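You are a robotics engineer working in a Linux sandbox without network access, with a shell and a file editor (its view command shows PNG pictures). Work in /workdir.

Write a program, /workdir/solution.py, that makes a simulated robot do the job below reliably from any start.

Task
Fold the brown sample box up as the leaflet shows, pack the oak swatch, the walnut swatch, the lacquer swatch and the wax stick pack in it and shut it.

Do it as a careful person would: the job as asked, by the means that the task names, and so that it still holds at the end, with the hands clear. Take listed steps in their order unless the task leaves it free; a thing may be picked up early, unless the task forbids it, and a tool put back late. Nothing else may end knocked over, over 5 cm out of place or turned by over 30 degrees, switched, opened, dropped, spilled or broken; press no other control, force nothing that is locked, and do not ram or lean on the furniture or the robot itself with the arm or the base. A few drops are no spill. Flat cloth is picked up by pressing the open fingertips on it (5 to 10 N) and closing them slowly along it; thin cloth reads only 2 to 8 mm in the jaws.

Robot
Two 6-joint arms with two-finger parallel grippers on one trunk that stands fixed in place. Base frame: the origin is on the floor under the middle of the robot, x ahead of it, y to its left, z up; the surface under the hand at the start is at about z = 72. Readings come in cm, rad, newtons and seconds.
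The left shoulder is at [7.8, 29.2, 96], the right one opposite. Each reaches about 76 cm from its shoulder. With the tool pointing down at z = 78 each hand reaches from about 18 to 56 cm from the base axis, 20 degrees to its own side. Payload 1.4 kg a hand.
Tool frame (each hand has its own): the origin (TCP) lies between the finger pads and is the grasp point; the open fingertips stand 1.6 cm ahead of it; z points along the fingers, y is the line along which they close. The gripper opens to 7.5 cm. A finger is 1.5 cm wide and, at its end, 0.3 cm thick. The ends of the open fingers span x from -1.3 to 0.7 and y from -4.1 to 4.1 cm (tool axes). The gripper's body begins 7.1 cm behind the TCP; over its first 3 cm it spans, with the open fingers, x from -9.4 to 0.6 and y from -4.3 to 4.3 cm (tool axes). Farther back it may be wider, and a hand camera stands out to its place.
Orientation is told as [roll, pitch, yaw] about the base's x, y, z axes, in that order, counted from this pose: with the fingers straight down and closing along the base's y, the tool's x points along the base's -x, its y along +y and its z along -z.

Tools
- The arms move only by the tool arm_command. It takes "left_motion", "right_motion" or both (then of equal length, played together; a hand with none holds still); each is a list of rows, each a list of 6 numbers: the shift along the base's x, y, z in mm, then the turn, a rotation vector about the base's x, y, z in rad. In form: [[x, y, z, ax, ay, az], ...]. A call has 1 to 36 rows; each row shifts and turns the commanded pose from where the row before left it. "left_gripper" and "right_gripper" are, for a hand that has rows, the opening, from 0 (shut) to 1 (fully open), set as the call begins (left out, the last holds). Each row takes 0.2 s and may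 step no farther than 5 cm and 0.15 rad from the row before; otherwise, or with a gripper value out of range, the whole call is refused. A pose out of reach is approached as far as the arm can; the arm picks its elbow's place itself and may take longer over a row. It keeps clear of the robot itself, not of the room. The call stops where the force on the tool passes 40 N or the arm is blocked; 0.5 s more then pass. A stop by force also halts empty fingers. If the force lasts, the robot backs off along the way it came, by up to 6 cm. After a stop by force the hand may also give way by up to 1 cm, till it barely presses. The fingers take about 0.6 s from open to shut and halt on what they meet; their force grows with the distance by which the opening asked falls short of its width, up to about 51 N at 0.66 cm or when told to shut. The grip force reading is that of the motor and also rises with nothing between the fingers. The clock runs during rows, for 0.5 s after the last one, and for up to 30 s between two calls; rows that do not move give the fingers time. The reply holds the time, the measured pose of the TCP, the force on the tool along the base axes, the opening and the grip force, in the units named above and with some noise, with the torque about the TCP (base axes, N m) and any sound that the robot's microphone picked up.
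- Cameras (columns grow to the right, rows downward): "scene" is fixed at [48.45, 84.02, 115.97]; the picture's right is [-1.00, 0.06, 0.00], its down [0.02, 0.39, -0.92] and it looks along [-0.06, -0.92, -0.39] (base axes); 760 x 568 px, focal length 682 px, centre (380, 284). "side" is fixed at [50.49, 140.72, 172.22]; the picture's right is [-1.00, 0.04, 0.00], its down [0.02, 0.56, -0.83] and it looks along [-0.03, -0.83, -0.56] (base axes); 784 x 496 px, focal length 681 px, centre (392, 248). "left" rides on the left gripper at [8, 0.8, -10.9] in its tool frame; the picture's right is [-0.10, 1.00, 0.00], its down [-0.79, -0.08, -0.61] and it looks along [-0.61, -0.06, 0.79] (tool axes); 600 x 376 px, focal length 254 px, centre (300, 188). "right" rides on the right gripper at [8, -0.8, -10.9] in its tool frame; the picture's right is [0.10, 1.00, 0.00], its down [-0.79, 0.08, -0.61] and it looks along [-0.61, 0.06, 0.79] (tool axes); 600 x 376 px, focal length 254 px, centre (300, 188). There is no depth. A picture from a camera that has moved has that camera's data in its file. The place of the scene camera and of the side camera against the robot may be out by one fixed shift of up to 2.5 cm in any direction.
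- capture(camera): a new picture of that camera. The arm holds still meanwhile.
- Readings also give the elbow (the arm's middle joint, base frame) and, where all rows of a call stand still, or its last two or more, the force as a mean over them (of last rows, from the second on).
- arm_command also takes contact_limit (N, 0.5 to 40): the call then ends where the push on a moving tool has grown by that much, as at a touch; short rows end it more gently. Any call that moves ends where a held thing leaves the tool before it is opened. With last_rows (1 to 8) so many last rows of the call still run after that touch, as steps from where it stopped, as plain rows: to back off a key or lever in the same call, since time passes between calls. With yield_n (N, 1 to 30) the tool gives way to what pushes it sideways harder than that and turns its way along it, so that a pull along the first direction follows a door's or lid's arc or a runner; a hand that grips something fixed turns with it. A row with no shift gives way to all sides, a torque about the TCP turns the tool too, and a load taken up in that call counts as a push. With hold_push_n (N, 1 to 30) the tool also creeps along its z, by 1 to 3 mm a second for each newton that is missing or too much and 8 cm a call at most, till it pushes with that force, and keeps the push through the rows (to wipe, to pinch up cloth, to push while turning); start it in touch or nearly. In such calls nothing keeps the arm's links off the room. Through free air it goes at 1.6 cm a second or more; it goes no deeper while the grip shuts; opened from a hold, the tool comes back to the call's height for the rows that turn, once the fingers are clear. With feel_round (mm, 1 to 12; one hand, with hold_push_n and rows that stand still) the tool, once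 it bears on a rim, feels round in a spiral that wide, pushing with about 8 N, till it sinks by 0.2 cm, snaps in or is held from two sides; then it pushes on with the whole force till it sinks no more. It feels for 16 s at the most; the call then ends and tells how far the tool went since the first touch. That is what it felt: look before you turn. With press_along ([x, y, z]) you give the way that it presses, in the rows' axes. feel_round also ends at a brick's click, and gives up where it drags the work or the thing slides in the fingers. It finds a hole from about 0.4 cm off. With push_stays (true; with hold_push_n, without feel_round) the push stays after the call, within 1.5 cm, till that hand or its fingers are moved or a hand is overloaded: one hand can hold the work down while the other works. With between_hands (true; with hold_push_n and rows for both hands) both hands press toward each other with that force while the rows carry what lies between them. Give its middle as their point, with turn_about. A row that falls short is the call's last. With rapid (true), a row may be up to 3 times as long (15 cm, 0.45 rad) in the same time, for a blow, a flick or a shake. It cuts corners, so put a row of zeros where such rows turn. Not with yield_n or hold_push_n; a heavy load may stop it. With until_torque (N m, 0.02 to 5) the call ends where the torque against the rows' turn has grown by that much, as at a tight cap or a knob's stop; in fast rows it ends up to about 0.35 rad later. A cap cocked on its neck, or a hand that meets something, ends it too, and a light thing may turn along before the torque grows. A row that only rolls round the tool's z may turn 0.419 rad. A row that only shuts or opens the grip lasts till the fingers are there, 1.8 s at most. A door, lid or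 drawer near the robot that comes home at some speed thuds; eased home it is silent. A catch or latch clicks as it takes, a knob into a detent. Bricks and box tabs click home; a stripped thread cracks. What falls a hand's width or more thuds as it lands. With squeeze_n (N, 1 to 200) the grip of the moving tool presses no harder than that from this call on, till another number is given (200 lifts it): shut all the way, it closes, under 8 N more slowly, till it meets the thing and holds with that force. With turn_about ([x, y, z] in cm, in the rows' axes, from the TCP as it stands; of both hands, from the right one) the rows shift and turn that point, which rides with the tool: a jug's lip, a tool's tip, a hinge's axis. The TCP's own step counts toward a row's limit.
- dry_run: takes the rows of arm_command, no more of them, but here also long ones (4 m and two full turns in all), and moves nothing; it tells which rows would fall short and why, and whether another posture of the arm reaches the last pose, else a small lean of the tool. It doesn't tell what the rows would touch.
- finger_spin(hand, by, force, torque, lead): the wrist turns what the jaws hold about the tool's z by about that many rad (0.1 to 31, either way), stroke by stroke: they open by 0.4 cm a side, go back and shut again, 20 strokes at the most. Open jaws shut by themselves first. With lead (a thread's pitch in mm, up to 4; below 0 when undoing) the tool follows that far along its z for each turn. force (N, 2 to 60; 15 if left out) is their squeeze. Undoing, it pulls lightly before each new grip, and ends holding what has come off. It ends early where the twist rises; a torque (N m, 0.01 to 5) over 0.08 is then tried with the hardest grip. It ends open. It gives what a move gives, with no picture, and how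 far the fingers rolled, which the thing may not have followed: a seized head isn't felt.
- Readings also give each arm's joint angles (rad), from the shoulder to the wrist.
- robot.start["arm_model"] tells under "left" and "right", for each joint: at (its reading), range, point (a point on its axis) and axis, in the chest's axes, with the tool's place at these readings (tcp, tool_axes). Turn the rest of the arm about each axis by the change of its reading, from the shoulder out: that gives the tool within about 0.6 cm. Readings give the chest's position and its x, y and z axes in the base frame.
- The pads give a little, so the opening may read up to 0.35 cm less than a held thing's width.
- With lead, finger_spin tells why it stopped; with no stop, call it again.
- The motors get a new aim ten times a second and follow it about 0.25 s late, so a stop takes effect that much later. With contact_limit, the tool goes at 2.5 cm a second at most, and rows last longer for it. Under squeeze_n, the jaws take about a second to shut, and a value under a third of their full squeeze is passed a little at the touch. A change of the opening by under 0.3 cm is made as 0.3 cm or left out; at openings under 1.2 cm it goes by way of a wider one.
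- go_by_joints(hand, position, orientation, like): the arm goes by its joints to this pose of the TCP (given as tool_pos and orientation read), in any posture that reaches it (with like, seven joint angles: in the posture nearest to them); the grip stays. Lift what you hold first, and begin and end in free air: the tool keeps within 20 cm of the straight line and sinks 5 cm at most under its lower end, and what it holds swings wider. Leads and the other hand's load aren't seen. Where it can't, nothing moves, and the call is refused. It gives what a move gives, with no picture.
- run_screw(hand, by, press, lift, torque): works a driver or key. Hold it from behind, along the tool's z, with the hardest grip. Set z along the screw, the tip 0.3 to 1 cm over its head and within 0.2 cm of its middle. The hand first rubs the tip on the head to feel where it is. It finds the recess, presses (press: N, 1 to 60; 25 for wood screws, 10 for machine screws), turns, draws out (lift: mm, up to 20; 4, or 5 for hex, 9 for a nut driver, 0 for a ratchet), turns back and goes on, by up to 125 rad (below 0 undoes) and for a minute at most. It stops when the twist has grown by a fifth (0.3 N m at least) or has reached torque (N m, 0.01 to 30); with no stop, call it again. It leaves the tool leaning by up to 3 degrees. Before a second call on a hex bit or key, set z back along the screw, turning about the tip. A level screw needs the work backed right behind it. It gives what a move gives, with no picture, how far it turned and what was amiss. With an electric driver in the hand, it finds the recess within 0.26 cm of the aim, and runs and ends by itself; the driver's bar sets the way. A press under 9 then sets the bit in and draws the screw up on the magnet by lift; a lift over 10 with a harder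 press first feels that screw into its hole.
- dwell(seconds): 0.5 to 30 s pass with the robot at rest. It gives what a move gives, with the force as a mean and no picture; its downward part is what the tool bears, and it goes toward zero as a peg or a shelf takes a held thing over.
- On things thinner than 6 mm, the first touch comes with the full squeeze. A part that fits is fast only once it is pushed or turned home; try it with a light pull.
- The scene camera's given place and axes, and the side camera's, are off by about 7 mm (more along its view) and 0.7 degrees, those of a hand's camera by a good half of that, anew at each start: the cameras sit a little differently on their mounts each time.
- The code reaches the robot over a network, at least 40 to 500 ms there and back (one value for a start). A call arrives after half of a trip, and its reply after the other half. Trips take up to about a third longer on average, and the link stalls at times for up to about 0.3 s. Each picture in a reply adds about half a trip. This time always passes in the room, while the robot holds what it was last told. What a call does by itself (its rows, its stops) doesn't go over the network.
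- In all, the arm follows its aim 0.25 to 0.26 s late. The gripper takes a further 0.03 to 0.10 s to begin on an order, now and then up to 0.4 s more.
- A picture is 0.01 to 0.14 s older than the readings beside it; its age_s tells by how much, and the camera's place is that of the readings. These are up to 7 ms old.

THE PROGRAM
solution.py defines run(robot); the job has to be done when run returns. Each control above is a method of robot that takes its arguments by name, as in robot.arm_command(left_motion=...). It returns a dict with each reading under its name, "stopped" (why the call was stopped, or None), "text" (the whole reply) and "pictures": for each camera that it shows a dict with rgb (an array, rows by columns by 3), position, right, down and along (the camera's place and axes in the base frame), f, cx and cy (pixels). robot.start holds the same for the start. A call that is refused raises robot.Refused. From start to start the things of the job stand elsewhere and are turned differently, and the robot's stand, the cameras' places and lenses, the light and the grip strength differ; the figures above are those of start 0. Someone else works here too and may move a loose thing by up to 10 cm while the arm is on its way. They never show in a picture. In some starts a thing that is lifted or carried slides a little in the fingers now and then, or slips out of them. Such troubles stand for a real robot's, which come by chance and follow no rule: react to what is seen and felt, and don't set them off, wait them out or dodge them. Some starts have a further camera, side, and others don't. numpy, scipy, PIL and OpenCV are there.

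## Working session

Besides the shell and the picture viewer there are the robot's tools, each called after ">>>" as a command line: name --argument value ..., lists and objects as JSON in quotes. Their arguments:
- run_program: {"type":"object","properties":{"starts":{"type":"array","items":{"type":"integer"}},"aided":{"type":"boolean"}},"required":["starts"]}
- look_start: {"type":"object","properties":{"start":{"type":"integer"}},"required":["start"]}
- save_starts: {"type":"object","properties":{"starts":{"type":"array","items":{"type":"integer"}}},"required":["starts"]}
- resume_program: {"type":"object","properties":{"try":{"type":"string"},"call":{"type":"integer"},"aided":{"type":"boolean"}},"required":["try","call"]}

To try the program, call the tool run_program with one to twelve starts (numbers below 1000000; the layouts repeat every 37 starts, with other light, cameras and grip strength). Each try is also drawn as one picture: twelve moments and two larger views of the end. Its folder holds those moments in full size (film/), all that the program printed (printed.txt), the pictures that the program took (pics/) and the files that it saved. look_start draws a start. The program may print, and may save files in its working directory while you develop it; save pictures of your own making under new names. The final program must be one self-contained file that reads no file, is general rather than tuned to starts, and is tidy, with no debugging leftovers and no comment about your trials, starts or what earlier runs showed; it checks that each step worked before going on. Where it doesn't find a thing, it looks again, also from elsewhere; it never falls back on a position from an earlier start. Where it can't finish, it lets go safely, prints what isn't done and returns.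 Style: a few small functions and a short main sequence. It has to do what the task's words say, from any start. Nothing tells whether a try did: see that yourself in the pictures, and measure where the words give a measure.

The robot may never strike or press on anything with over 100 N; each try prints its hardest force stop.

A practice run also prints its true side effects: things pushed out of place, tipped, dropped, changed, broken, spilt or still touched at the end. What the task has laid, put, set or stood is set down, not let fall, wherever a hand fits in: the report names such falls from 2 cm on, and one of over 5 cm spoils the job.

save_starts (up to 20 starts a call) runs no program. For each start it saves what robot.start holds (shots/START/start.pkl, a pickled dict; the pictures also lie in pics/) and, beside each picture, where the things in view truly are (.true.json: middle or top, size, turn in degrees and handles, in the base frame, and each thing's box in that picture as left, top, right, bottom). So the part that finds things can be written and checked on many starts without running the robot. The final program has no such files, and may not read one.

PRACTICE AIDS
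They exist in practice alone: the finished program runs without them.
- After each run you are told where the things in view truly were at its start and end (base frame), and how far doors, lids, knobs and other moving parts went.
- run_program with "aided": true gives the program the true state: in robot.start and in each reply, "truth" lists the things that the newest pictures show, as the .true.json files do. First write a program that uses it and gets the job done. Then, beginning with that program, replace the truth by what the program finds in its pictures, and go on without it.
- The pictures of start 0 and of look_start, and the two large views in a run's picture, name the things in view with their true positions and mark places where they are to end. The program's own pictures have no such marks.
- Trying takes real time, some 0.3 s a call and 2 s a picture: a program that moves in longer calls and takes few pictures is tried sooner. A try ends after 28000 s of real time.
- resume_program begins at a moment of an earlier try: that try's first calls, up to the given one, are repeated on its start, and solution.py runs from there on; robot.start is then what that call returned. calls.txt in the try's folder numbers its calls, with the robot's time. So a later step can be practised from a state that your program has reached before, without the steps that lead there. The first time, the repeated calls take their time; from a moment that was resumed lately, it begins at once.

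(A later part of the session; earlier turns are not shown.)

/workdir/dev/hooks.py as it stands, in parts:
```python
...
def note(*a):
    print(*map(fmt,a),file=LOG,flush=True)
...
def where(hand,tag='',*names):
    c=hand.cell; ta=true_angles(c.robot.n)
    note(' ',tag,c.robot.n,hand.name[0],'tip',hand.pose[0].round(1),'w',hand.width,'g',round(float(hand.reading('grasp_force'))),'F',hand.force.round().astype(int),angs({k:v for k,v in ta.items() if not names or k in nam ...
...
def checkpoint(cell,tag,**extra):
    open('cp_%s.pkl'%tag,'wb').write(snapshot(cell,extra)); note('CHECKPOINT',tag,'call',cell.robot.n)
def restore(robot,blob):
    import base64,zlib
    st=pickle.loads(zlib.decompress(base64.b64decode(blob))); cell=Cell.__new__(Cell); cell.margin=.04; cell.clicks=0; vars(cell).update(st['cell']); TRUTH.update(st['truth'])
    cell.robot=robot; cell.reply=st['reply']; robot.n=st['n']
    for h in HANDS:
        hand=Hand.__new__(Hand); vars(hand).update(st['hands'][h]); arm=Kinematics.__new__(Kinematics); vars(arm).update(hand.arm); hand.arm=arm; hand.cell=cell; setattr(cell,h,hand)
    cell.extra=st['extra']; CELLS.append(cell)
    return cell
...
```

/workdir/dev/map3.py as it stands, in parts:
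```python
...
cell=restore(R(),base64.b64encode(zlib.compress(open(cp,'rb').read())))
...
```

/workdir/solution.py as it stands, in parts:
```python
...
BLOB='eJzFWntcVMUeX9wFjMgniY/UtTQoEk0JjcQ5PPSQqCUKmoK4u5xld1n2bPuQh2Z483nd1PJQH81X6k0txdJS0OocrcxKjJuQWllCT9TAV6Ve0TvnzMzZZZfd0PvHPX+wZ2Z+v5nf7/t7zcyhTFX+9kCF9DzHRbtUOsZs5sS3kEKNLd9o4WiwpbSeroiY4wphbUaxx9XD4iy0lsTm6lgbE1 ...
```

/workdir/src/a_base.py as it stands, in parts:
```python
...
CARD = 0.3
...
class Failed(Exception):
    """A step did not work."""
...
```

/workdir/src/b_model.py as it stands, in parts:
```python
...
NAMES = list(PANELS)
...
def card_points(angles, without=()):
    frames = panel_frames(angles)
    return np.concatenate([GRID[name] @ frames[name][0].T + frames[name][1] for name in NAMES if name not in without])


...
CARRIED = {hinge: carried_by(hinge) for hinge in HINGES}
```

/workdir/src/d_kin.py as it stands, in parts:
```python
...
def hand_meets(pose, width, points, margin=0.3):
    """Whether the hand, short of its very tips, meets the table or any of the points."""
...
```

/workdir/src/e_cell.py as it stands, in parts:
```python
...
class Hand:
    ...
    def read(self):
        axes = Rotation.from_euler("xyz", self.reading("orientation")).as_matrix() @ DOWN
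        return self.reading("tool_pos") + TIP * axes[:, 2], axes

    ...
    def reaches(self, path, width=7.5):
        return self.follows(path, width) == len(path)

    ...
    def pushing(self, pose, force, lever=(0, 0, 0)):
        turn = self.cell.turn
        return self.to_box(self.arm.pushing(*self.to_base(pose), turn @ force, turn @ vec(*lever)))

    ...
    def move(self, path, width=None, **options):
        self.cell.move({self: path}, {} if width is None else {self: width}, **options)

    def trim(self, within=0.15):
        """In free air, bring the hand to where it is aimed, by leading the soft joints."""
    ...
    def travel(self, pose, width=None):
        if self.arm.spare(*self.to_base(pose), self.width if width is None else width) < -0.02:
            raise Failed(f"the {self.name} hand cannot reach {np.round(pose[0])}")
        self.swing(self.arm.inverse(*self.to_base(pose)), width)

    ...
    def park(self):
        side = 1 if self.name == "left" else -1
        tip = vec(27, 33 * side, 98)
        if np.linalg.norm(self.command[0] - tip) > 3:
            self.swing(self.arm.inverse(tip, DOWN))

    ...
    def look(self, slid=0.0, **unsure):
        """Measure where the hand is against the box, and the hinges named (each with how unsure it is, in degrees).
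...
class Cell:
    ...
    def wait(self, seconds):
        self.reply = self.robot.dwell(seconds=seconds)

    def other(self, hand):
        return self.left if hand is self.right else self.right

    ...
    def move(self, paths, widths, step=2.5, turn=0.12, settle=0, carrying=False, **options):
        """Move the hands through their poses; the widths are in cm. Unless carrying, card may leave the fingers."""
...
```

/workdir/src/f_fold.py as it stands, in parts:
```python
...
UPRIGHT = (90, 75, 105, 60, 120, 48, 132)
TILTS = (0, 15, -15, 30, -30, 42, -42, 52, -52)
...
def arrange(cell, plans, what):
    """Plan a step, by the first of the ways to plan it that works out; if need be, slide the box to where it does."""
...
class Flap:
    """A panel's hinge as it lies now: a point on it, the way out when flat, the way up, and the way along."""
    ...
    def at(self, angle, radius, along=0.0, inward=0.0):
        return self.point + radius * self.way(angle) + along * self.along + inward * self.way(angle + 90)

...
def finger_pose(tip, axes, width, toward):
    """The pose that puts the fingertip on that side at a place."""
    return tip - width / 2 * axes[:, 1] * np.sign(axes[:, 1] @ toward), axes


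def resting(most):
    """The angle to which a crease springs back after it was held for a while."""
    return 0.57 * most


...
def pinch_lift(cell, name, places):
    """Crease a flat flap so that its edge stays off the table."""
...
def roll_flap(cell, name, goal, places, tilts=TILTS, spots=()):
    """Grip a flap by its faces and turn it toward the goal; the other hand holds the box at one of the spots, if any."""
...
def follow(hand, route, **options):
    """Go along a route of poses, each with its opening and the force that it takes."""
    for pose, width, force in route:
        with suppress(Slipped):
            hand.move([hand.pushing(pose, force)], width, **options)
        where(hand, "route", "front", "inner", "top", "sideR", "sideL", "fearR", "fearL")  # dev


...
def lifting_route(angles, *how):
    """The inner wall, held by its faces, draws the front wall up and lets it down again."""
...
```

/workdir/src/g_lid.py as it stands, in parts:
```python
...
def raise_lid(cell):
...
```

```bash
cd /workdir; cat src/f_fold.py src/g_lid.py
```

```text
# ---- Ways to work on the card ----

LOW = 42
SQUARE = {"sideR": 92, "sideL": 92}
WORK_PLACES = [((x, y), yaw) for x, y, yaw in product((34, 37, 40), (-9, -13, -17, -21), (-150, -160, -170, -180, -190))
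               if x < 34 + (-142 - yaw) / 3]
UPRIGHT = (90, 75, 105, 60, 120, 48, 132)
TILTS = (0, 15, -15, 30, -30, 42, -42, 52, -52)
FLOOR_SPOTS = [(0, 1), (0, 3.5), (0, 5.5)]


def arrange(cell, plans, what):
    """Plan a step, by the first of the ways to plan it that works out; if need be, slide the box to where it does."""
    for attempt, plan in product(range(3), plans):
        found, here = plan(), (cell.origin, cell.turn, cell.margin)
        if found:
            return found
        for spot, yaw in sorted(WORK_PLACES, key=lambda place: np.linalg.norm(place[0] - cell.origin[:2]) + abs(wrap(place[1] - cell.yaw)) / 4):
            cell.origin, cell.turn, cell.margin = vec(*spot, here[0][2]), turn_z(yaw), 0.1
            found = plan()
            cell.origin, cell.turn, cell.margin = here
            if found:
                note("--- arrange", what, spot, yaw)  # dev
                steer(cell, spot, yaw)
                found = plan()
                break
        if found:
            return found
    raise Failed(f"the hands cannot reach the {what}")


class Flap:
    """A panel's hinge as it lies now: a point on it, the way out when flat, the way up, and the way along."""

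    def __init__(self, angles, name):
        turn, shift = panel_frames({**angles, name: 0})[name]
        _, point, out, outline = PANELS[name]
        self.point, self.out, self.up = turn @ point + shift, turn @ out, turn @ Z
        self.along = turn @ np.abs(np.cross(Z, out))
        self.length = ((outline - point[:2]) @ out[:2]).max()
        self.upright = abs(self.along[2]) > 0.5
        self.along *= np.sign(self.along[2]) if self.upright else 1
        self.now = angles[name]
        self.low = self.now < LOW and not self.upright and self.point[2] < 1
        self.taken = float(np.clip(self.now + 33, 48, 62)) if self.low else self.now

    def way(self, angle):
        return np.cos(np.radians(angle)) * self.out + np.sin(np.radians(angle)) * self.up

    def at(self, angle, radius, along=0.0, inward=0.0):
        return self.point + radius * self.way(angle) + along * self.along + inward * self.way(angle + 90)

    def angle(self, point):
        return np.degrees(np.arctan2((point - self.point) @ self.up, (point - self.point) @ self.out))

    def axes(self, angle, tilt, side):
        """Tool axes in the flap's plane, tilted along the hinge; side tells toward which end the camera looks."""
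        cos, sin, way = np.cos(np.radians(tilt)), np.sin(np.radians(tilt)), self.way(angle)
        return tool_axes(cos * way + sin * self.along, side * (cos * self.along - sin * way))

    def grip(self, angle, along, tilt, side):
        """The pose that holds the flap by its faces."""
        return self.at(angle, 0.62 * self.length, along), self.axes(angle, tilt, side)

    def grips(self, angles, *how):
        tip, axes = self.grip(0, *how)
        turns = Rotation.from_rotvec(np.outer(angles, np.cross(self.out, self.up)), degrees=True).as_matrix()
        return list(zip(turns @ (tip - self.point) + self.point, turns @ axes))


def finger_pose(tip, axes, width, toward):
    """The pose that puts the fingertip on that side at a place."""
    return tip - width / 2 * axes[:, 1] * np.sign(axes[:, 1] @ toward), axes


def resting(most):
    """The angle to which a crease springs back after it was held for a while."""
    return 0.57 * most


def pinch_path(hand, flap, along, side):
    """Poses that roll the open hand about its inner fingertip, which presses on the card next to a flap."""
    pivot, span = flap.at(0, flap.length - 6.9, along, CARD / 2), 6.9
    path = [finger_pose(pivot + lift * Z, flap.axes(86.5, 0, side), span + 0.9, -flap.out) for lift in (1.2, -0.3)]
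    for lean, slack in ((-3.5, 0.9), (-3.5, 0.2), (-1, 0.1), (6, 0), (15, -0.3), (24, -0.8), (31, -1.5), (37, -1.9)):
        pose = finger_pose(pivot, flap.axes(90 + lean, 0, side), span + slack, -flap.out)
        path.append(hand.pushing(pose, -30 * Z, pivot - pose[0]) if hand.reaches([pose]) else pose)
    return path[:hand.follows(path)]


def plan_pinch(cell, name, places):
    flap = Flap(cell.angles, name)
    length, way = max(((len(pinch_path(way[0], flap, *way[1:])), way) for way in product((cell.right, cell.left), places, (1, -1))),
                      key=lambda pair: pair[0])
    return way if length >= 9 else None


def pinch_lift(cell, name, places):
    """Crease a flat flap so that its edge stays off the table."""
    flap = Flap(cell.angles, name)
    hand, along, side = arrange(cell, [partial(plan_pinch, cell, name, places)], name)
    note("--- pinch", name, hand.name, along, side)  # dev
    cell.other(hand).park()
    tip, axes = pinch_path(hand, flap, along, side)[0]
    hand.travel((tip + 5 * Z, axes), 7.5)
    hand.look(slid=0.4, **{name: 4})
    path = pinch_path(hand, flap, along, side)
    hand.move(path[:1])
    hand.trim()
    hand.move(path[1:3], step=1.2, settle=1)
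    with suppress(Failed):
        hand.move(path[3:4], 0, squeeze_n=21, settle=5)
        where(hand, "shut", name)  # dev
        hand.move(path[4:], turn=0.06, settle=1)
    where(hand, "rolled", name)  # dev
    hand.move([hand.pushing(hand.pose, -8 * Z)], 7.5, settle=1)
    hand.move([(tip + 0.5 * Z - 0.5 * flap.out, flap.axes(105, 0, side)), (tip + 5 * Z, axes)])
    cell.angles[name] = max(cell.angles[name], 25 if flap.length < 4.2 else 19)
    hand.look(slid=1.2, **{name: 10})


def holding_path(hand, spot, lean, swing, turn, press=20):
    toward = turn_z(swing) @ hand.toward_shoulder(spot)
    pose = spot, tool_axes(leaning(toward, lean), turn_z(turn) @ toward)
    return [(spot + 7 * Z, pose[1]), (spot + 1.2 * Z, pose[1]), pose, hand.pushing(pose, -press * Z) if press and hand.reaches([pose], 0) else pose]


def hold_beside(holder, spots, room):
    """A way to press on the card at one of the spots, clear of the room that the other arm takes."""
    card = card_points(holder.cell.angles)
    for (lean, swing), spot, turn in product(((12, 0), (26, 0), (30, 35), (30, -35), (38, 0)), spots, (0, 45, -45, 85, -85)):
        hold = vec(*spot, CARD), lean, swing, turn
        pose = holding_path(holder, *hold, 0)[2]
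        if gap(holder.room([pose], 0), room) > 3 and not hand_meets(pose, 0, card[card[:, 2] > 0.8], 0.6):
            path = holding_path(holder, *hold)
            if holder.reaches(path, 0) and gap(holder.room(path[3:], 0), room) > 3:
                return hold


def hold_down(holder, hold):
    holder.cell.other(holder).park()
    holder.travel(holding_path(holder, *hold)[0], 0)
    holder.look(slid=0.3)
    holder.move(holding_path(holder, *hold)[1:], step=1.5, settle=1)
    where(holder, "holding", "-")  # dev


def approach(flap, along, tilt, side):
    """Poses that bring the fingers, 3 cm open, round a flap's edge; under a low flap, one slides along the table."""
    tip, axes = flap.grip(flap.taken, along, tilt, side)
    if not flap.low:
        return [(tip - back * axes[:, 2], axes) for back in (5.5, 3, 0)]
    edge, low = flap.at(flap.now, flap.length, along), 0.2 + 0.45 * abs(np.sin(np.radians(tilt)))
    under = edge - flap.way(flap.taken) * (edge[2] - low) / flap.way(flap.taken)[2]
    outside = edge + 0.7 * flap.out + (low - edge[2]) * Z
    path = [finger_pose(spot, axes, 3, flap.out) for spot in (outside + 4 * Z, outside + 0.6 * Z, outside, under)]
    return path + [(under - 0.3 * Z, axes)]


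def rolls(cell, name, least, goal, places, tilts):
    """The ways to turn a flap in one grip, the best first: how far, with which hand, and how."""
    flap, found = Flap(cell.angles, name), []
    angles = np.linspace(flap.taken, goal, 25)
    card = card_points(cell.angles, np.array(NAMES)[CARRIED[name]])
    needed = np.sum([angle < least or resting(angle) < flap.now + 3 for angle in angles])
    for tilt, along, side in product(tilts, places, (-1, 1)):
        path = flap.grips(angles, along, tilt, side)
        for hand in (cell.right, cell.left):
            count = hand.follows(path, 0.3)
            if count > needed and hand.reaches(approach(flap, along, tilt, side), 3):
                count = next((k for k in range(count) if hand_meets(path[k], 0.3, card)), count)
                if count > needed:
                    score = angles[count - 1] - 12 * (abs(along) > 7) - 0.5 * tilts.index(tilt)
                    found.append((score, angles[count - 1], hand, (along, tilt, side)))
    return [way[1:] for way in sorted(found, key=lambda way: -way[0])]


def take_flap(hand, name, *how):
    """Grip a flap by its faces. Returns the angle at which it is held."""
    cell = hand.cell
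    hand.travel(approach(Flap(cell.angles, name), *how)[0], 3)
    hand.look(slid=0.4, **{name: 4})
    flap = Flap(cell.angles, name)
    path = approach(flap, *how)
    hand.move(path[1:2])
    hand.trim()
    hand.move(path[2:4], step=0.7 if flap.low else 1.2, settle=1)
    where(hand, "around", name)  # dev
    hand.move(path[-1:], 0, squeeze_n=200, settle=4)
    where(hand, "gripped", name)  # dev
    if hand.width < 0.1:
        raise Failed(f"the fingers missed the {name}")
    return flap.taken


def let_go(hand, slid=1.2, **unsure):
    hand.move([hand.aim], 3, settle=1)
    hand.back_off(5.5)
    hand.look(slid, **unsure)


def plan_roll(cell, name, least, goal, places, tilts, spots):
    flap = Flap(cell.angles, name)
    for limit, hand, how in rolls(cell, name, least, goal, places, tilts)[:6]:
        if not spots:
            return limit, hand, how, None
        path = flap.grips(np.linspace(flap.taken, limit, 8), *how)
        hold = hold_beside(cell.other(hand), spots, hand.room(path + approach(flap, *how)[:1], 3))
        if hold:
            return limit, hand, how, hold


def roll_flap(cell, name, goal, places, tilts=TILTS, spots=()):
    """Grip a flap by its faces and turn it toward the goal; the other hand holds the box at one of the spots, if any."""
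    flap = Flap({**cell.angles, **(SQUARE if name[:-1] != "side" else {})}, name)
    limit, hand, how, hold = arrange(cell, [partial(plan_roll, cell, name, least, goal, places, tilts, spots) for least in (goal - 10, 0)], name)
    note("--- roll", name, limit, hand.name, *how, *(hold or ()))  # dev
    hold_down(cell.other(hand), hold) if hold else cell.other(hand).park()
    try:
        start = take_flap(hand, name, *how)
        path = flap.grips(np.linspace(start, limit, 9), *how)
        hand.move(path if hold else [hand.pushing(pose, -3 * Z) for pose in path], turn=0.07, settle=2)
        where(hand, "rolled", name, PANELS[name][0])  # dev
        cell.wait(5 if flap.upright else 30)
        where(hand, "held", name, PANELS[name][0])  # dev
        rest = cell.angles[name] = resting(limit)
        hand.move(flap.grips(np.linspace(limit, max(rest + 6, start), 5), *how), turn=0.09)
    except Failed:
        let_go(hand, 2.5, **{name: 30})
    else:
        let_go(hand, 0.3 if hold else 1.2, **{name: 12})
    if hold:
        hand.park()
        cell.other(hand).back_off(7)


def fold_flap(cell, name, places, enough=80):
    """Turn a flap that lies on the table past upright until it stays up by itself."""
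    for attempt in range(10):
        if cell.angles[name] > enough:
            return
        if cell.angles[name] < (19 if attempt < 2 else 11):
            pinch_lift(cell, name, [along for along in places if abs(along) < 7])
        else:
            roll_flap(cell, name, 155, places)
    raise Failed(f"the {name} does not stay up")


def ear_spots(name):
    ear = PANELS[name][1][:2]
    return sorted((spot for spot in product((-5, 0, 5), (-10, -5, 0, 5, 10)) if np.linalg.norm(spot - ear) > 12.5),
                  key=lambda spot: abs(spot[1]) > 7)


def fold_ear(cell, name):
    spots = ear_spots(name)
    for _ in range(4):
        if cell.angles[name] > 70:
            return
        roll_flap(cell, name, 150, (0.0,), UPRIGHT, spots)


def steer(cell, spot, yaw):
    """Slide the box to a place and heading, by a raised side."""
    for _ in range(4):
        shift, swing = (vec(*spot, cell.origin[2]) - cell.origin) @ cell.turn, wrap(yaw - cell.yaw)
        if np.linalg.norm(shift) < 1.5 and abs(swing) < 4:
            return
        shares, best = np.linspace(0, 1, 11), (0, None)
        for tilt, name, hand, along, side in product(TILTS, ("sideR", "sideL"), (cell.right, cell.left), (3, -3, 6, -6), (-1, 1)):
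            flap, angle = Flap(cell.angles, name), cell.angles[name]
            if angle > LOW and hand.reaches(approach(flap, along, tilt, side), 3):
                tip, axes = flap.grip(angle, along, tilt, side)
                path = [(turn_z(share * swing) @ tip + share * shift, turn_z(share * swing) @ axes) for share in shares]
                count = hand.follows(path, 3)
                if count > best[0] and not hand_meets(path[0], 3, card_points(cell.angles, [name])):
                    best = count, hand, name, path[:count], (along, tilt, side)
        if best[0] < 3:
            raise Failed("the box cannot be moved to where both hands reach it")
        count, hand, name, path, how = best
        note("--- steer", name, hand.name, count, *how)  # dev
        cell.other(hand).park()
        take_flap(hand, name, *how)
        tip, axes = Flap(cell.angles, name).grip(cell.angles[name] + 4, *how)
        hand.move([(turn_z(share * swing) @ tip + share * shift, turn_z(share * swing) @ axes) for share in shares[:count]],
                  step=1.2, turn=0.05, settle=1)
        cell.origin = cell.origin + cell.turn @ shift * shares[count - 1]
        cell.turn = cell.turn @ turn_z(swing * shares[count - 1])
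        where(hand, "steered", name)  # dev
        let_go(hand)


def follow(hand, route, **options):
    """Go along a route of poses, each with its opening and the force that it takes."""
    for pose, width, force in route:
        with suppress(Slipped):
            hand.move([hand.pushing(pose, force)], width, **options)
        where(hand, "route", "front", "inner", "top", "sideR", "sideL", "fearR", "fearL")  # dev


def plan_held(cell, route_for, spots):
    """A hand and a way for a route, and how the other hand can hold the box meanwhile."""
    for tilt, hand, side in product(TILTS[:7], (cell.left, cell.right), (1, -1)):
        route = route_for(cell.angles, 0, tilt, side)
        if all(hand.reaches([pose], width) and hand.reaches([hand.pushing(pose, force)], width) for pose, width, force in route):
            room = np.concatenate([hand.room([pose, hand.pushing(pose, force)], width) for pose, width, force in route])
            hold = hold_beside(cell.other(hand), spots, room)
            if hold:
                return hand, (0, tilt, side), hold


def lifting_route(angles, *how):
    """The inner wall, held by its faces, draws the front wall up and lets it down again."""
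    route = [(pose, 3, np.zeros(3)) for pose in approach(Flap(angles, "inner"), *how)[:1]]
    for front, bend, pull in ((15, 5, 1), (35, -5, 3), (52, -22, 5), (65, -33, 6), (45, -15, 2), (30, 0, 0)):
        pose = Flap({**angles, "front": front}, "inner").grip(angles["inner"] + bend, *how)
        route.append((pose, 0, pull * Flap(angles, "front").way(front + 90)))
    return route


def lift_front(cell):
    hand, how, hold = arrange(cell, [partial(plan_held, cell, lifting_route, FLOOR_SPOTS)], "front wall")
    note("--- lift front", hand.name, *how, *hold)  # dev
    hold_down(cell.other(hand), hold)
    take_flap(hand, "inner", *how)
    follow(hand, lifting_route(cell.angles, *how)[1:], step=0.8)
    cell.angles["front"] = 27
    let_go(hand, 0.3, front=12, inner=12)
    hand.park()
    cell.other(hand).back_off(7)


def closing_route(angles, along, tilt, side):
    """One finger raises the front wall; then the other one turns the inner wall over the ears and down."""
    flap, route = Flap(angles, "front"), []
    for back, up in ((7.0, 5), (6.2, 0.9), (4.2, 0.7)):
        route.append((finger_pose(flap.at(0, back, along) + up * Z, flap.axes(50, tilt, side), 7.2, -Y), 7.2, np.zeros(3)))
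    for front, radius, lean, width, *force in ((45, 3.6, 46, 7.2, 2.5, 2), (65, 3.8, 42, 7.2, 4, 2), (76, 3.8, 40, 7.2, 5, 0),
                                               (76, 3.7, 40, 5.2, 4, -1), (76, 3.4, 52, 4.4, 1.5, -5), (78, 3.0, 68, 3.8, 0, -8),
                                               (84, 2.6, 85, 3.0, 0, -8), (90, 2.4, 92, 2.0, 0, -5), (90, 2.2, 92, 0.8, 0, -4)):
        pose = finger_pose(flap.at(front, radius, along, -CARD / 2), flap.axes(lean, tilt, side), width, -Y)
        route.append((pose, width, vec(0, *force)))
    return route


def close_front(cell):
    hand, how, hold = arrange(cell, [partial(plan_held, cell, closing_route, FLOOR_SPOTS)], "front wall")
    note("--- close front", hand.name, *how, *hold)  # dev
    hold_down(cell.other(hand), hold)
    hand.travel(*closing_route(cell.angles, *how)[0][:2])
    hand.look(inner=4, front=4)
    route = closing_route(cell.angles, *how)
    hand.move([route[1][0]])
    hand.trim(0.25)
    follow(hand, route[2:6], step=0.8, turn=0.08)
    pose, width, force = route[5]
    for _ in range(3):
        force = force + np.clip((pose[0] - hand.pose[0]) * vec(1.5, 1.5, 3), -2, 2)
        follow(hand, [(pose, width, force)])
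    follow(hand, [(*route[6][:2], route[6][2] + force - route[5][2])] + route[7:], step=0.8, turn=0.08)
    cell.angles.update(front=90, inner=180)
    let_go(hand, 0.3)
    where(hand, "free")  # dev
    hand.park()
    cell.other(hand).back_off(7)


# ---- The lid ----

def with_lid(angles, back, lid, pose):
    """Where a pose that rides on the lid comes to when the back wall and the lid are at these angles."""
    (turn, shift), (new_turn, new_shift) = (panel_frames(own)["lid"] for own in (angles, {**angles, "back": back, "lid": lid}))
    return new_turn @ turn.T @ (pose[0] - shift) + new_shift, new_turn @ turn.T @ pose[1]


def raising_route(angles, name, *how):
    """A wing, held by its faces, draws the lid and the back wall up."""
    flap = Flap(angles, name)
    route = [(pose, 3, np.zeros(3)) for pose in approach(flap, *how)[:1]]
    for back, lid in ((0, 0), (10, 10), (18, 22), (26, 34), (34, 46), (42, 53), (36, 44), (28, 34)):
        route.append((with_lid(angles, back, lid, flap.grip(flap.now, *how)), 0, np.zeros(3)))
    return route


def plan_raise(cell):
    for tilt, name, hand, along, side in product((45, 52, 36), ("wingR", "wingL"), (cell.right, cell.left), (1.5, 3.5), (1, -1)):
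        route = raising_route(cell.angles, name, along, tilt, side)
        if hand.reaches([pose for pose, _, _ in route], 3):
            hold = hold_beside(cell.other(hand), [(0, -2), (-4, -2), (4, -2)], hand.room([pose for pose, _, _ in route], 3))
            if hold:
                return hand, name, (along, tilt, side), hold


def raise_lid(cell):
    hand, name, how, hold = arrange(cell, [partial(plan_raise, cell)], "lid")
    note("--- raise", hand.name, name, *how, *hold)  # dev
    hold_down(cell.other(hand), hold)
    take_flap(hand, name, *how)
    route = raising_route(cell.angles, name, *how)
    hand.move([pose for pose, _, _ in route[1:-2]], turn=0.07, settle=1)
    where(hand, "raised", "back", "lid", name)  # dev
    cell.wait(20)
    hand.move([pose for pose, _, _ in route[-2:]], turn=0.07, settle=1)
    cell.angles.update(back=25, lid=30)
    let_go(hand, 0.3, back=10, lid=10)
    hand.park()
    cell.other(hand).back_off(7)


def shutting_path(angles, along, lean, toward, turn):
    """The closed fingers go behind the lid and lay it over."""
    axes, path = tool_axes(leaning(heading(toward), lean), heading(turn)), []
    for share in (0, 0.1, 0.2, 0.3, 0.4, 0.5, 0.6, 0.7, 0.78, 0.85, 0.9, 0.95, 1):
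        flap = Flap({**angles, "back": angles["back"] + (90 - angles["back"]) * share}, "lid")
        lid = angles["lid"] + (90 - angles["lid"]) * share
        face, corner = flap.at(lid, 11.3, along, -0.4), flap.at(lid, flap.length, along, -0.4)
        path.append((vec(along, max(face[1], corner[1] + 0.4), min(face[2], corner[2] - 2.5) if corner[1] > face[1] else face[2]), axes))
    tip = path[0][0] + 2 * Y
    return [(tip + 7 * Z, axes), (tip, axes)] + path
```

```bash
cd /workdir; cat dev/hooks.py; cat dev/go dev/cp dev/log dev/mk2 dev/fake.py dev/map3.py; cat dev/x9.py dev/x8.py dev/x4.py; cat dev/top2.py dev/dbg.py dev/looks.py
```

```text
import pickle, os, time
LOG = open('log.txt', 'w')
TRUTH = {}
SHORT = {'right side':'sideR','left side':'sideL','right front ear':'fearR','left front ear':'fearL','right back ear':'bearR','left back ear':'bearL',
         'front wall':'front','wall top':'top','inner wall':'inner','back wall':'back','lid':'lid','lid flap':'tuck','right lid wing':'wingR','left lid wing':'wingL'}
def fmt(x):
    if isinstance(x,(np.ndarray,float)): return str(np.round(x,2).tolist()).replace(' ','')
    return x
def note(*a):
    print(*map(fmt,a),file=LOG,flush=True)
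class Spy:
    """wraps the robot: counts calls, keeps truth, logs odd text"""
    def __init__(s,robot): s.r=robot; s.start=robot.start; s.Refused=robot.Refused; s.n=0; s.take(robot.start); s.hist=[]
    def take(s,r):
        for l in r['text'].split('\n'):
            if l.strip() and not l.startswith(('t:','left_','right_','chest','taken','left joints','right joints','stopped in','stops so')): note('TXT',s.n,l[:260])
        for t in r.get('truth',[]):
            n=t['name'].replace('brown sample box ',''); TRUTH[SHORT.get(n,n.replace('brown sample ',''))]=dict(t,call=s.n)
        return r
    def __getattr__(s,name):
        f=getattr(s.r,name)
        def call(**kw):
            if CELLS: CPS[s.n]=snapshot(CELLS[-1],{})
            r=f(**kw); s.n+=1; s.take(r)
            if r.get('stopped'): note('STOP',s.n,r['stopped'])
            s.hist.append((s.n,name,kw,{k:v for k,v in r.items() if k not in('pictures','truth')}))
            return r
        return call
def true_angles(fresh=None):
    a={k:t['now'] for k,t in TRUTH.items() if k in NAMES and (fresh is None or t['call']>=fresh)}
    if 'inner' in a: a['inner']+=TRUTH['top']['now'] if 'top' in TRUTH else 0
    return a
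def angs(d): return ' '.join('%s=%.0f'%(k,v) for k,v in d.items() if abs(v)>1.5 and (k[:4]!='bear' or len(d)<3))
def box_error(cell):
    b=TRUTH.get('box')
    if not b: return ''
    t=TRUTH.get('inside')
    c=vec(*b['centre'])
    return 'boxerr %s %.1f%s'%(fmt(((c-cell.origin)@cell.turn)[:2].round(1)),wrap(b['yaw']-np.degrees(np.arctan2(cell.turn[1,0],cell.turn[0,0]))),' tilt %s'%b['tilt'] if b.get('tilt') else '')
LOOKS=[]
def looked(hand,view,before,slid,unsure,counts):
    c=hand.cell; ta=true_angles()
    note('look',c.robot.n,hand.name[0],np.sum(list(counts.values()),0),'off',hand.offset.round(1),np.degrees(rotvec(hand.twist)).round(1),box_error(c),*['%s %.0f/%s'%(k,c.angles[k],'%.0f'%ta[k] if k in ta else '?') for k in unsure])
    LOOKS.append(dict(n=c.robot.n,hand=hand.name,rgb=view.rgb,f=view.f,centre=view.centre,eye=view.eye,axes=view.axes,before=before,tip=hand.pose[0],slid=slid,unsure=unsure,angles=dict(c.angles),truth=ta)); cheat(c,unsure)
CHEAT=True
def cheat(cell,unsure):
    if CHEAT: cell.angles.update(true_angles(cell.robot.n))
def where(hand,tag='',*names):
    c=hand.cell; ta=true_angles(c.robot.n)
    note(' ',tag,c.robot.n,hand.name[0],'tip',hand.pose[0].round(1),'w',hand.width,'g',round(float(hand.reading('grasp_force'))),'F',hand.force.round().astype(int),angs({k:v for k,v in ta.items() if not names or k in names}),box_error(c))
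def truebox(cell):
    b=TRUTH['box']; cell.origin=vec(*b['centre'][:2],72); cell.turn=turn_z(b['yaw'])
CELLS=[]; CPS={}
_init=Cell.__init__
def _cell_init(self,robot): _init(self,robot); CELLS.append(self)
Cell.__init__=_cell_init
def snapshot(cell,extra):
    return pickle.dumps(dict(cell={k:v for k,v in vars(cell).items() if k not in HANDS+('robot','reply')},hands={h:{k:(vars(v) if k=='arm' else v) for k,v in vars(getattr(cell,h)).items() if k!='cell'} for h in HANDS},
               reply={k:v for k,v in cell.reply.items() if k not in('pictures','truth','text','arm_model')},truth=dict(TRUTH),n=cell.robot.n,extra=extra))
def checkpoint(cell,tag,**extra):
    open('cp_%s.pkl'%tag,'wb').write(snapshot(cell,extra)); note('CHECKPOINT',tag,'call',cell.robot.n)
def restore(robot,blob):
    import base64,zlib
    st=pickle.loads(zlib.decompress(base64.b64decode(blob))); cell=Cell.__new__(Cell); cell.margin=.04; cell.clicks=0; vars(cell).update(st['cell']); TRUTH.update(st['truth'])
    cell.robot=robot; cell.reply=st['reply']; robot.n=st['n']
    for h in HANDS:
        hand=Hand.__new__(Hand); vars(hand).update(st['hands'][h]); arm=Kinematics.__new__(Kinematics); vars(arm).update(hand.arm); hand.arm=arm; hand.cell=cell; setattr(cell,h,hand)
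    cell.extra=st['extra']; CELLS.append(cell)
    return cell
def run(robot):
    import traceback
    robot=Spy(robot)
    try: job(robot)
    except Exception: note(traceback.format_exc()[-900:])
    note('END',angs(true_angles()))
    if CELLS: CPS[robot.n]=snapshot(CELLS[-1],{})
    pickle.dump(CPS,open('cps.pkl','wb')); pickle.dump(LOOKS,open('looks.pkl','wb')); pickle.dump(robot.hist,open('hist.pkl','wb'))
#!/bin/bash
# go xN.py start [cp.pkl] : dry test and build
cd /workdir; CP=$3 python3 dev/fake.py dev/$1 $2 | cut -c1-200 | tail -${T:-30}; dev/mk2 dev/$1 $3
#!/usr/bin/env python3
# cp run n -> /workdir/cp.pkl (state after call n of that run)
import sys,glob,pickle
d=sorted(glob.glob('/workdir/runs/'+sys.argv[1]+'*'))[-1]
open('/workdir/cp.pkl','wb').write(pickle.load(open(d+'/cps.pkl','rb'))[int(sys.argv[2])]); print(d)
#!/bin/bash
cd /workdir; cat $(dev/last)/log.txt | grep -v -e trim -e '~~~' -e '\^\^\^' | cut -c1-170 | tail -${1:-200}
#!/usr/bin/env python3
# mk2 experiment.py [checkpoint.pkl]
import sys,glob,base64,zlib,py_compile
s=''.join(open(f).read() for f in sorted(glob.glob('/workdir/src/[a-y]_*.py')))+open('/workdir/dev/hooks.py').read()+open(sys.argv[1]).read()
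s+='\nBLOB=%r\n'%(base64.b64encode(zlib.compress(open(sys.argv[2],'rb').read())).decode() if len(sys.argv)>2 else None)
open('/workdir/solution.py','w').write(s); py_compile.compile('/workdir/solution.py',doraise=True)
# offline dry test: a robot that goes exactly where it is told; looks do nothing.  fake.py xN.py start [x y yaw]
import sys,os,time
exec(open('/workdir/dev/dbg.py').read())
os.makedirs('/tmp/fake',exist_ok=True); os.chdir('/tmp/fake')
exec(open('/workdir/dev/hooks.py').read()); exec(open('/workdir/'+sys.argv[1]).read()); BLOB=None
if os.environ.get('CP'):
    import base64,zlib; BLOB=base64.b64encode(zlib.compress(open('/workdir/'+os.environ['CP'],'rb').read()))
S,T=load(int(sys.argv[2])); S['truth']=list(T.values())
if len(sys.argv)>3:
    b=T['brown sample box']; b['centre'][:2]=map(float,sys.argv[3:5]); b['yaw']=float(sys.argv[5])
class Fake:
    Refused=Exception
    def __init__(s): s.start=S; s.r={k:v for k,v in (pickle.load(open('/workdir/'+os.environ['CP'],'rb'))['reply'] if os.environ.get('CP') else S).items() if k not in('pictures','truth')}; s.r['text']=''; s.r['stopped']=None; s.cell=None
    def arm_command(s,**kw):
        r=dict(s.r)
        for h in HANDS:
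            if h+'_motion' in kw:
                p,A=readpose(r,h)
                for row in kw[h+'_motion']:
                    assert np.linalg.norm(row[:3])<=50 and np.linalg.norm(row[3:])<=.15,row
                    p=p+np.array(row[:3])/10; A=rot(row[3:])@A
                r[h+'_tool_pos']=p; r[h+'_orientation']=Rotation.from_matrix(A@DOWN).as_euler('xyz')
                K=Kinematics(S,h)
                if K.spare(p+TIP*A[:,2],A,2)<-.1: note('UNREACH',h,p)
                if h+'_gripper' in kw: r[h+'_gripper_width']=max(7.5*kw[h+'_gripper'],4.5 if kw.get('squeeze_n',200)<30 else 0.2)
        s.r=r; return r
    def dwell(s,**kw): return s.r
Hand.look=lambda self,slid=0,**u: dict.fromkeys(NAMES,1.0)
Hand.view=lambda self: None
where=lambda *a: None
_n=note
note=lambda *a: None if a[0]=='  trim' else _n(*a)
t=time.time(); run(Fake()); print(open('log.txt').read()); print('%.1fs'%(time.time()-t))
# map3.py cp.pkl 'expr' ['setup'] : feasibility of a plan over box poses (env XS YS YAWS)
import sys,os,time,base64,zlib
exec(open('/workdir/dev/dbg.py').read())
os.makedirs('/tmp/fake',exist_ok=True); cp=os.path.abspath(sys.argv[1]); os.chdir('/tmp/fake')
exec(open('/workdir/dev/hooks.py').read())
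class R: n=0
cell=restore(R(),base64.b64encode(zlib.compress(open(cp,'rb').read())))
for h in (cell.left,cell.right): h.offset,h.twist=np.zeros(3),np.eye(3)
if len(sys.argv)>3: exec(sys.argv[3])
YS=eval(os.environ.get('YS','(-5,-9,-13,-17,-21)')); XS=eval(os.environ.get('XS','(34,37,40,43)'))
print('x=%s y=%s'%(XS,YS),sys.argv[2][:70])
def show(f):
    if not f: return '.'
    if isinstance(f,str): return f
    return ''.join(v.name[0] if isinstance(v,Hand) else '%.0f'%v if i==0 and isinstance(v,float) else '' for i,v in enumerate(f))
for yaw in eval(os.environ.get('YAWS','(-140,-155,-170,-185,-200)')):
    out=[]
    for x in XS:
        s=''
        for y in YS:
            cell.origin,cell.turn=vec(x,y,72),turn_z(yaw)
            s+='%5s'%show(eval(sys.argv[2]))
        out.append(s)
    print(yaw,' |'.join(out),flush=True)
def job(robot):
    cell=restore(robot,BLOB); L,R=cell.left,cell.right
    cell.angles.update(front=90,inner=180)
    for d in (vec(3,4,1),vec(2,4,1)):
        with suppress(Failed): R.move([(R.pose[0]+d,R.pose[1])])
    L.back_off(7); L.park(); R.look(slid=1)
    steer(cell,(34.5,-14),-202)
    for n,p in (('wingL',(1.5,4,-.5)),('tuck',(0,3,-3,5,-5)),('wingR',(1.5,4,-.5))):
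        if n=='wingR': steer(cell,(39,-16),-160)
        fold_flap(cell,n,p,enough=72); note('DONE',n)
    checkpoint(cell,'flaps')
    raise_lid(cell)
    checkpoint(cell,'raised')
def job(robot):
    cell=restore(robot,BLOB); L,R=cell.left,cell.right; hand=L
    W=lambda h,t: where(h,t,'front','inner','top')
    def mv(*a,**k):
        with suppress(Failed): hand.move(*a,**k)
    pose=R.pose
    for f in ((0,0,-30),(0,4,-32),(0,9,-32),(-4,6,-36)):
        with suppress(Failed): R.move([R.pushing(pose,vec(*f))],step=1,settle=2)
        W(R,'press')
    R.look()
    cell.wait(20); W(R,'waited')
    mv([hand.aim],3,settle=4); W(hand,'open')
    with suppress(Failed): R.move([R.pushing(R.pose,-10*Z)],step=1,settle=2)
    W(R,'eased')
    with suppress(Failed): R.move([(R.pose[0]+2*Z,R.pose[1])],step=1,settle=2)
    W(R,'free')
def job(robot):
    cell=restore(robot,BLOB); L,R=cell.left,cell.right
    for name,s in (('sideR',1),('sideL',-1)):
        if s<0: pinch_lift(cell,name,(R,),(2,5,-2)); checkpoint(cell,name)
        plough(R,name,150,[(-5*s,-4),(-5*s,-7),(-5*s,-10)],(-1,2,5),(0,15,-15))
    checkpoint(cell,'sides')
import sys
exec(open('/workdir/dev/dbg.py').read())
poses=eval(sys.argv[1]); ims=[]; res=2.3
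for i in map(int,sys.argv[2:]):
    s,T=load(i)
    im=rect(s['pictures']['scene'],(0,0),-np.pi/2,(-40,70),(10,90),res,72.0).copy()
    px=lambda p: np.c_[(-p[:,1]+40)*res,(90-p[:,0])*res].astype(np.int32)
    for (x,y,w),c in zip(poses,((255,0,0),(0,0,255),(0,200,0))):
        m=np.zeros(im.shape[:2],'u1')
        for n in NAMES: cv2.fillPoly(m,[px(PANELS[n][3]@turn_z(w)[:2,:2].T+(x,y))],1)
        cv2.drawContours(im,cv2.findContours(cv2.dilate(m,None),cv2.RETR_EXTERNAL,cv2.CHAIN_APPROX_NONE)[0],-1,c,1)
    cv2.putText(im,str(i),(3,14),0,.5,(255,255,0),2); ims.append(im)
grid(ims,6)
import sys; sys.path.insert(0,'/workdir/dev')
from common import *
import glob
for f in sorted(glob.glob('/workdir/src/[a-y]_*.py')): exec(compile(open(f).read(),f,'exec'))
def draw(v,angles,sc=1):
    im=cv2.resize(v.rgb,None,fx=sc,fy=sc,interpolation=cv2.INTER_CUBIC)
    panel,points,at,normal,off,found=match_edges(v,angles,4)
    for a,o,f in zip(at,off,found): cv2.circle(im,(int(a[0]*sc),int(a[1]*sc)),1,(0,255,0) if f and abs(o)<1.6 else (255,0,0),-1)
    return im
def grid(ims,cols,fn='/tmp/m.png'):
    h=max(i.shape[0] for i in ims);w=max(i.shape[1] for i in ims)
    W=np.zeros((h*((len(ims)+cols-1)//cols),w*cols,3),'u1')
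    for k,i in enumerate(ims): W[h*(k//cols):h*(k//cols)+i.shape[0],w*(k%cols):w*(k%cols)+i.shape[1]]=i
    Image.fromarray(W).save(fn)
def readpose(r,h): return vec(*r[h+'_tool_pos']),Rotation.from_euler('xyz',r[h+'_orientation']).as_matrix()@DOWN
np.set_printoptions(precision=2,suppress=True,linewidth=200)
# looks.py [run dir] n n n : draw the fitted model on these looks -> /tmp/m.png
import sys,subprocess,pickle
exec(open('/workdir/dev/dbg.py').read())
a=sys.argv[1:]
d=a.pop(0) if not a[0].isdigit() else subprocess.getoutput('/workdir/dev/last')
LK=[l for l in pickle.load(open(d+'/looks.pkl','rb')) if str(l['n']) in a]
ims=[]
for l in LK:
    v=View(dict(rgb=l['rgb'],position=l['eye'],right=l['axes'][:,0],down=l['axes'][:,1],along=l['axes'][:,2],f=l['f'],cx=l['centre'][0],cy=l['centre'][1]))
    im=cv2.resize(np.ascontiguousarray(l['rgb'][...,::-1]),None,fx=1.3,fy=1.3)
    panel,points,at,normal,offset,found=match_edges(v,l['angles'],4)
    for p,o,f in zip(at,offset,found): cv2.circle(im,tuple(int(x*1.3*8) for x in p),10,(0,255,0) if f and abs(o)<1.6 else (0,0,255),-1,cv2.LINE_AA,3)
    cv2.putText(im,'%d %s'%(l['n'],l['hand']),(5,20),0,.6,(255,0,255),2); ims.append(im)
while len(ims)%2 and len(ims)>1: ims.append(ims[0]*0)
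cv2.imwrite('/tmp/m.png',np.vstack([np.hstack(ims[i:i+2]) for i in range(0,len(ims),2)]))
```

View /workdir/start0/pics/000_scene.png

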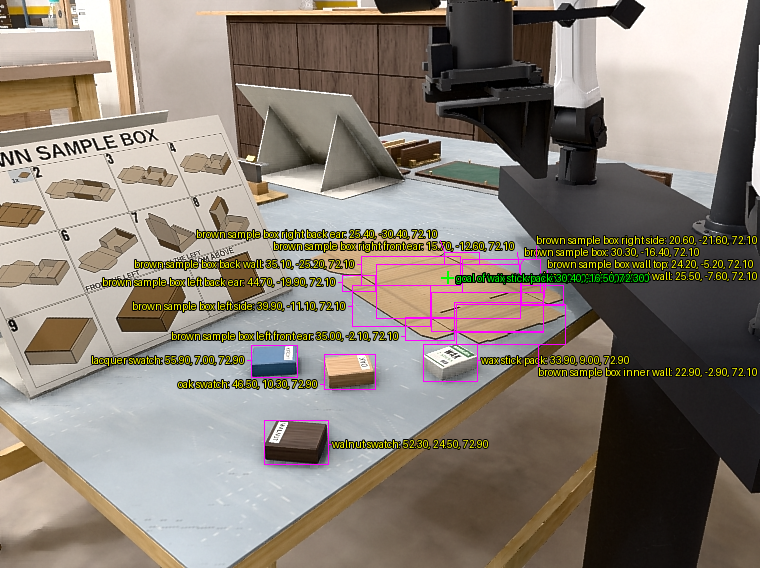

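```bash
cd /workdir; python3 - <<'E'
import re
s=open('src/f_fold.py').read()
s=s.replace('''WORK_PLACES = [((x, y), yaw) for x, y, yaw in product((34, 37, 40), (-9, -13, -17, -21), (-150, -160, -170, -180, -190))
               if x < 34 + (-142 - yaw) / 3]''','''WORK_PLACES = [((x, y), yaw) for x, y, yaw in product((34, 37, 40), (-9, -13, -17, -21), range(-150, -221, -10))
               if x < 34 + (-142 - yaw) / 3]''')
s=s.replace('''        hand.move(path[4:], turn=0.06, settle=1)
    where(hand, "rolled", name)  # dev
''','''        hand.move(path[4:], turn=0.06, settle=1)
    where(hand, "rolled", name)  # dev
    if hand.width > 3:
        cell.wait(20)
        where(hand, "held", name)  # dev
''')
s=s.replace('''def roll_flap(cell, name, goal, places, tilts=TILTS, spots=()):''','''def roll_flap(cell, name, enough, goal, places, tilts=TILTS, spots=()):''')
s=s.replace('''for least in (goal - 10, 0)], name)''','''for least in (enough, 0)], name)''')
s=s.replace('''roll_flap(cell, name, 150, (0.0,), UPRIGHT, spots)''','''roll_flap(cell, name, 140, 150, (0.0,), UPRIGHT, spots)''')
a=s.index('def fold_flap'); b=s.index('def ear_spots')
s=s[:a]+'''def pressing_route(flap, goal, along, side):
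    """One fingertip stands on the card while the other one lays a raised flap over toward it."""
    pivot = flap.at(0, -min(flap.length + 1.3, 6.8 - flap.length * np.cos(np.radians(flap.now))), along, CARD / 2)
    axes = flap.axes(90 + np.clip((flap.now - 65) / 2, 0, 12), 0, side)
    route = [(finger_pose(pivot + lift * Z, axes, 7.5, -flap.out), 7.5, np.zeros(3)) for lift in (7, 3.5, -0.3)]
    route.append((route[-1][0], 7.5, -12 * Z))
    for angle in np.linspace(flap.now, goal, 8)[1:]:
        span = flap.at(angle, 0.66 * flap.length, along, -0.3) - pivot
        width = min(np.linalg.norm(span), 7.5)
        axes = flap.axes(90 + np.degrees(np.arcsin(span[2] / width)), 0, side)
        route.append((finger_pose(pivot, axes, width, -flap.out), width, -22 * Z))
    return route


def can_follow(hand, route):
    return all(hand.reaches([pose], width) and hand.reaches([hand.pushing(pose, force)], width) for pose, width, force in route)


def plan_press(cell, name, goal, places):
    flap, card = Flap(cell.angles, name), card_points(cell.angles, np.array(NAMES)[CARRIED[name]])
    for along, hand, side in product(places, (cell.right, cell.left), (1, -1)):
        route = pressing_route(flap, goal, along, side)
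        if can_follow(hand, route) and not any(hand_meets(pose, width, card[card[:, 2] > 0.8]) for pose, width, _ in route):
            return hand, (goal, along, side)


def press_flap(cell, name, goal, places):
    """Lay a raised flap far over, so that it springs back to upright."""
    hand, how = arrange(cell, [partial(plan_press, cell, name, goal, places)], name)
    note("--- press", name, hand.name, *how)  # dev
    cell.other(hand).park()
    hand.travel(*pressing_route(Flap(cell.angles, name), *how)[0][:2])
    hand.look(slid=0.4, **{name: 4})
    route = pressing_route(Flap(cell.angles, name), *how)
    hand.move([route[1][0]])
    hand.trim(0.25)
    follow(hand, route[2:], name, step=1.5, turn=0.08)
    cell.wait(30)
    where(hand, "held", name)  # dev
    follow(hand, [(pose, width, -10 * Z) for pose, width, _ in route[-3:2:-2]], name)
    hand.move([pose for pose, _, _ in route[2::-2]], 7.5)
    cell.angles[name] = resting(goal)
    hand.look(slid=0.8, **{name: 12})


def fold_flap(cell, name, places, rest):
    """Turn a flap that lies on the table past upright until it stays at about this angle by itself."""
    goal, middle = min(rest / resting(1), 178), [along for along in places if abs(along) < 7]
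    for attempt in range(10):
        if cell.angles[name] > rest - 6:
            return
        if cell.angles[name] < (19 if attempt < 2 else 11):
            pinch_lift(cell, name, middle)
        elif cell.angles[name] < 55:
            roll_flap(cell, name, 105, min(goal, 155), places)
        else:
            press_flap(cell, name, goal, middle)
    raise Failed(f"the {name} does not stay up")


'''+s[b:]
s=s.replace("return 0.57 * most","return 0.59 * most")
s=s.replace('''def follow(hand, route, **options):''','''def follow(hand, route, name, **options):''')
s=s.replace('''where(hand, "route", "front", "inner", "top", "sideR", "sideL", "fearR", "fearL")  # dev''','''where(hand, "route", *name.split())  # dev''')
s=s.replace('''        if all(hand.reaches([pose], width) and hand.reaches([hand.pushing(pose, force)], width) for pose, width, force in route):
''','''        if can_follow(hand, route):
''')
s=s.replace("follow(hand, lifting_route(cell.angles, *how)[1:], step=0.8)",'follow(hand, lifting_route(cell.angles, *how)[1:], "front inner", step=0.8)')
open('src/f_fold.py','w').write(s)
E
export XS='(34,37,40)' YS='(-9,-13,-17,-21)' YAWS='(-160,-180,-195,-210)'
(python3 dev/map3.py cp.pkl "plan_roll(cell,'wingL',105,155,(1.5,4,-.5),TILTS,())" "cell.angles['wingL']=25" > /tmp/a1 &
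python3 dev/map3.py cp.pkl "plan_press(cell,'wingL',170,(1.5,4,-.5))" "cell.angles['wingL']=62" > /tmp/a2 &
python3 dev/map3.py cp.pkl "plan_roll(cell,'wingR',105,155,(1.5,4,-.5),TILTS,())" "cell.angles['wingR']=25" > /tmp/a3 &
python3 dev/map3.py cp.pkl "plan_press(cell,'wingR',170,(1.5,4,-.5))" "cell.angles['wingR']=62" > /tmp/a4 &
python3 dev/map3.py cp.pkl "plan_roll(cell,'tuck',105,155,(0,3,-3,5,-5),TILTS,())" "cell.angles['tuck']=25" > /tmp/a5 &
python3 dev/map3.py cp.pkl "plan_press(cell,'tuck',175,(0,3,-3))" "cell.angles['tuck']=62" > /tmp/a6 & wait); cat /tmp/a[1-6]; nproc
```

```text
x=(34, 37, 40) y=(-9, -13, -17, -21) plan_roll(cell,'wingL',105,155,(1.5,4,-.5),TILTS,())
-160     .    .    .    . |    .    .    .    . |    .    .    .    .
-180     .    .    . 135r |    .    .    .    . |    .    .    .    .
-195  147r 147r 143r 139r | 139r 139r    .    . |    .    .    .    .
-210  127r 127r 127r 127r | 139r 139r 139r 139r | 155r 151r 139r 131r
x=(34, 37, 40) y=(-9, -13, -17, -21) plan_press(cell,'wingL',170,(1.5,4,-.5))
-160     r    r    r    r |    r    r    r    r |    r    r    r    r
-180     r    r    r    r |    r    r    r    r |    r    r    r    r
-195     r    r    r    r |    r    r    r    r |    r    r    r    r
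-210     .    .    .    . |    .    .    .    . |    r    r    r    r
x=(34, 37, 40) y=(-9, -13, -17, -21) plan_roll(cell,'wingR',105,155,(1.5,4,-.5),TILTS,())
-160  135r 139r 139r 139r | 139r 139r 139r 143r | 135r 139r 139r 139r
-180     .    .    .    . |    .    .    .    . | 135r 139r 139r 139r
-195     .    .    .    . |    .    .    .    . |    .    .    .    .
-210     .    .    .    . |    .    .    .    . |    .    .    .    .
x=(34, 37, 40) y=(-9, -13, -17, -21) plan_press(cell,'wingR',170,(1.5,4,-.5))
-160     r    r    r    r |    r    r    r    r |    r    r    r    r
-180     r    r    r    r |    r    r    r    r |    r    r    r    r
-195     .    .    .    . |    r    r    r    r |    r    r    r    r
-210     .    .    .    . |    .    .    .    . |    r    r    r    r
x=(34, 37, 40) y=(-9, -13, -17, -21) plan_roll(cell,'tuck',105,155,(0,3,-3,5,-5),TILTS,())
-160  155r 155r 155r 155r | 155r 155r 155r 151r | 155r 155r 155r 151r
-180  155r 155r 155r 155r | 155r 155r 155r 155r | 155r 155r 155r 155r
-195  151r 151r 151r 151r | 155r 155r 155r 155r | 155r 155r 155r 155r
-210     .    .    .    . | 139r 139r 139r 139r | 143r 143r 147r 147r
x=(34, 37, 40) y=(-9, -13, -17, -21) plan_press(cell,'tuck',175,(0,3,-3))
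-160     r    r    r    r |    r    r    r    r |    r    r    r    r
-180     r    r    r    r |    r    r    r    r |    r    r    r    r
-195     r    r    r    r |    r    r    r    r |    r    r    r    r
-210     .    .    .    . |    r    r    .    . |    r    r    r    r
2
```

```bash
cd /workdir; cat > dev/x10.py <<'E'
def job(robot):
    cell=restore(robot,BLOB); L,R=cell.left,cell.right
    cell.angles.update(front=90,inner=180,wingL=18)
    for n,p,rest in (('wingL',(1.5,4,-.5),95),('tuck',(0,3,-3,5,-5),104),('wingR',(1.5,4,-.5),95)):
        fold_flap(cell,n,p,rest); note('DONE',n)
    checkpoint(cell,'flaps')
    raise_lid(cell)
    checkpoint(cell,'raised')
E
T=40 dev/go x10.py 17 cp.pkl; tail -5 runs/051_start17/calls.txt
```

```text
--- pinch wingL right 1.5 1
--- roll wingL 142.88 right 1.5 -15 1
--- press wingL right 161.02 1.5 1
DONE wingL
--- pinch tuck right -3 1
--- roll tuck 130.75 right -3 0 1
--- press tuck right 176.27 0 1
DONE tuck
--- arrange wingR (34, -13) -160
--- steer sideR right 11 3 0 1
--- pinch wingR right 1.5 -1
--- roll wingR 134.79 right 1.5 0 -1
--- press wingR right 161.02 1.5 1
DONE wingR
CHECKPOINT flaps call 655
Traceback (most recent call last):
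  File "<string>", line 73, in run
  File "<string>", line 7, in job
  File "/workdir/src/g_lid.py", line 30, in raise_lid
    hand, name, how, hold = arrange(cell, [partial(plan_raise, cell)], "lid")
                            ~~~~~~~^^^^^^^^^^^^^^^^^^^^^^^^^^^^^^^^^^^^^^^^^^
  File "/workdir/src/f_fold.py", line 29, in arrange
    raise Failed(f"the hands cannot reach the {what}")
Failed: the hands cannot reach the lid

END front=90 top=80 fearR=90 sideR=92 inner=179 fearL=90 sideL=89 wingL=20

58.1s
534 1101.3 s arm_command
535 1104.3 s arm_command
536 1105.5 s arm_command
537 1107.3 s arm_command
538 1107.3 s capture
```

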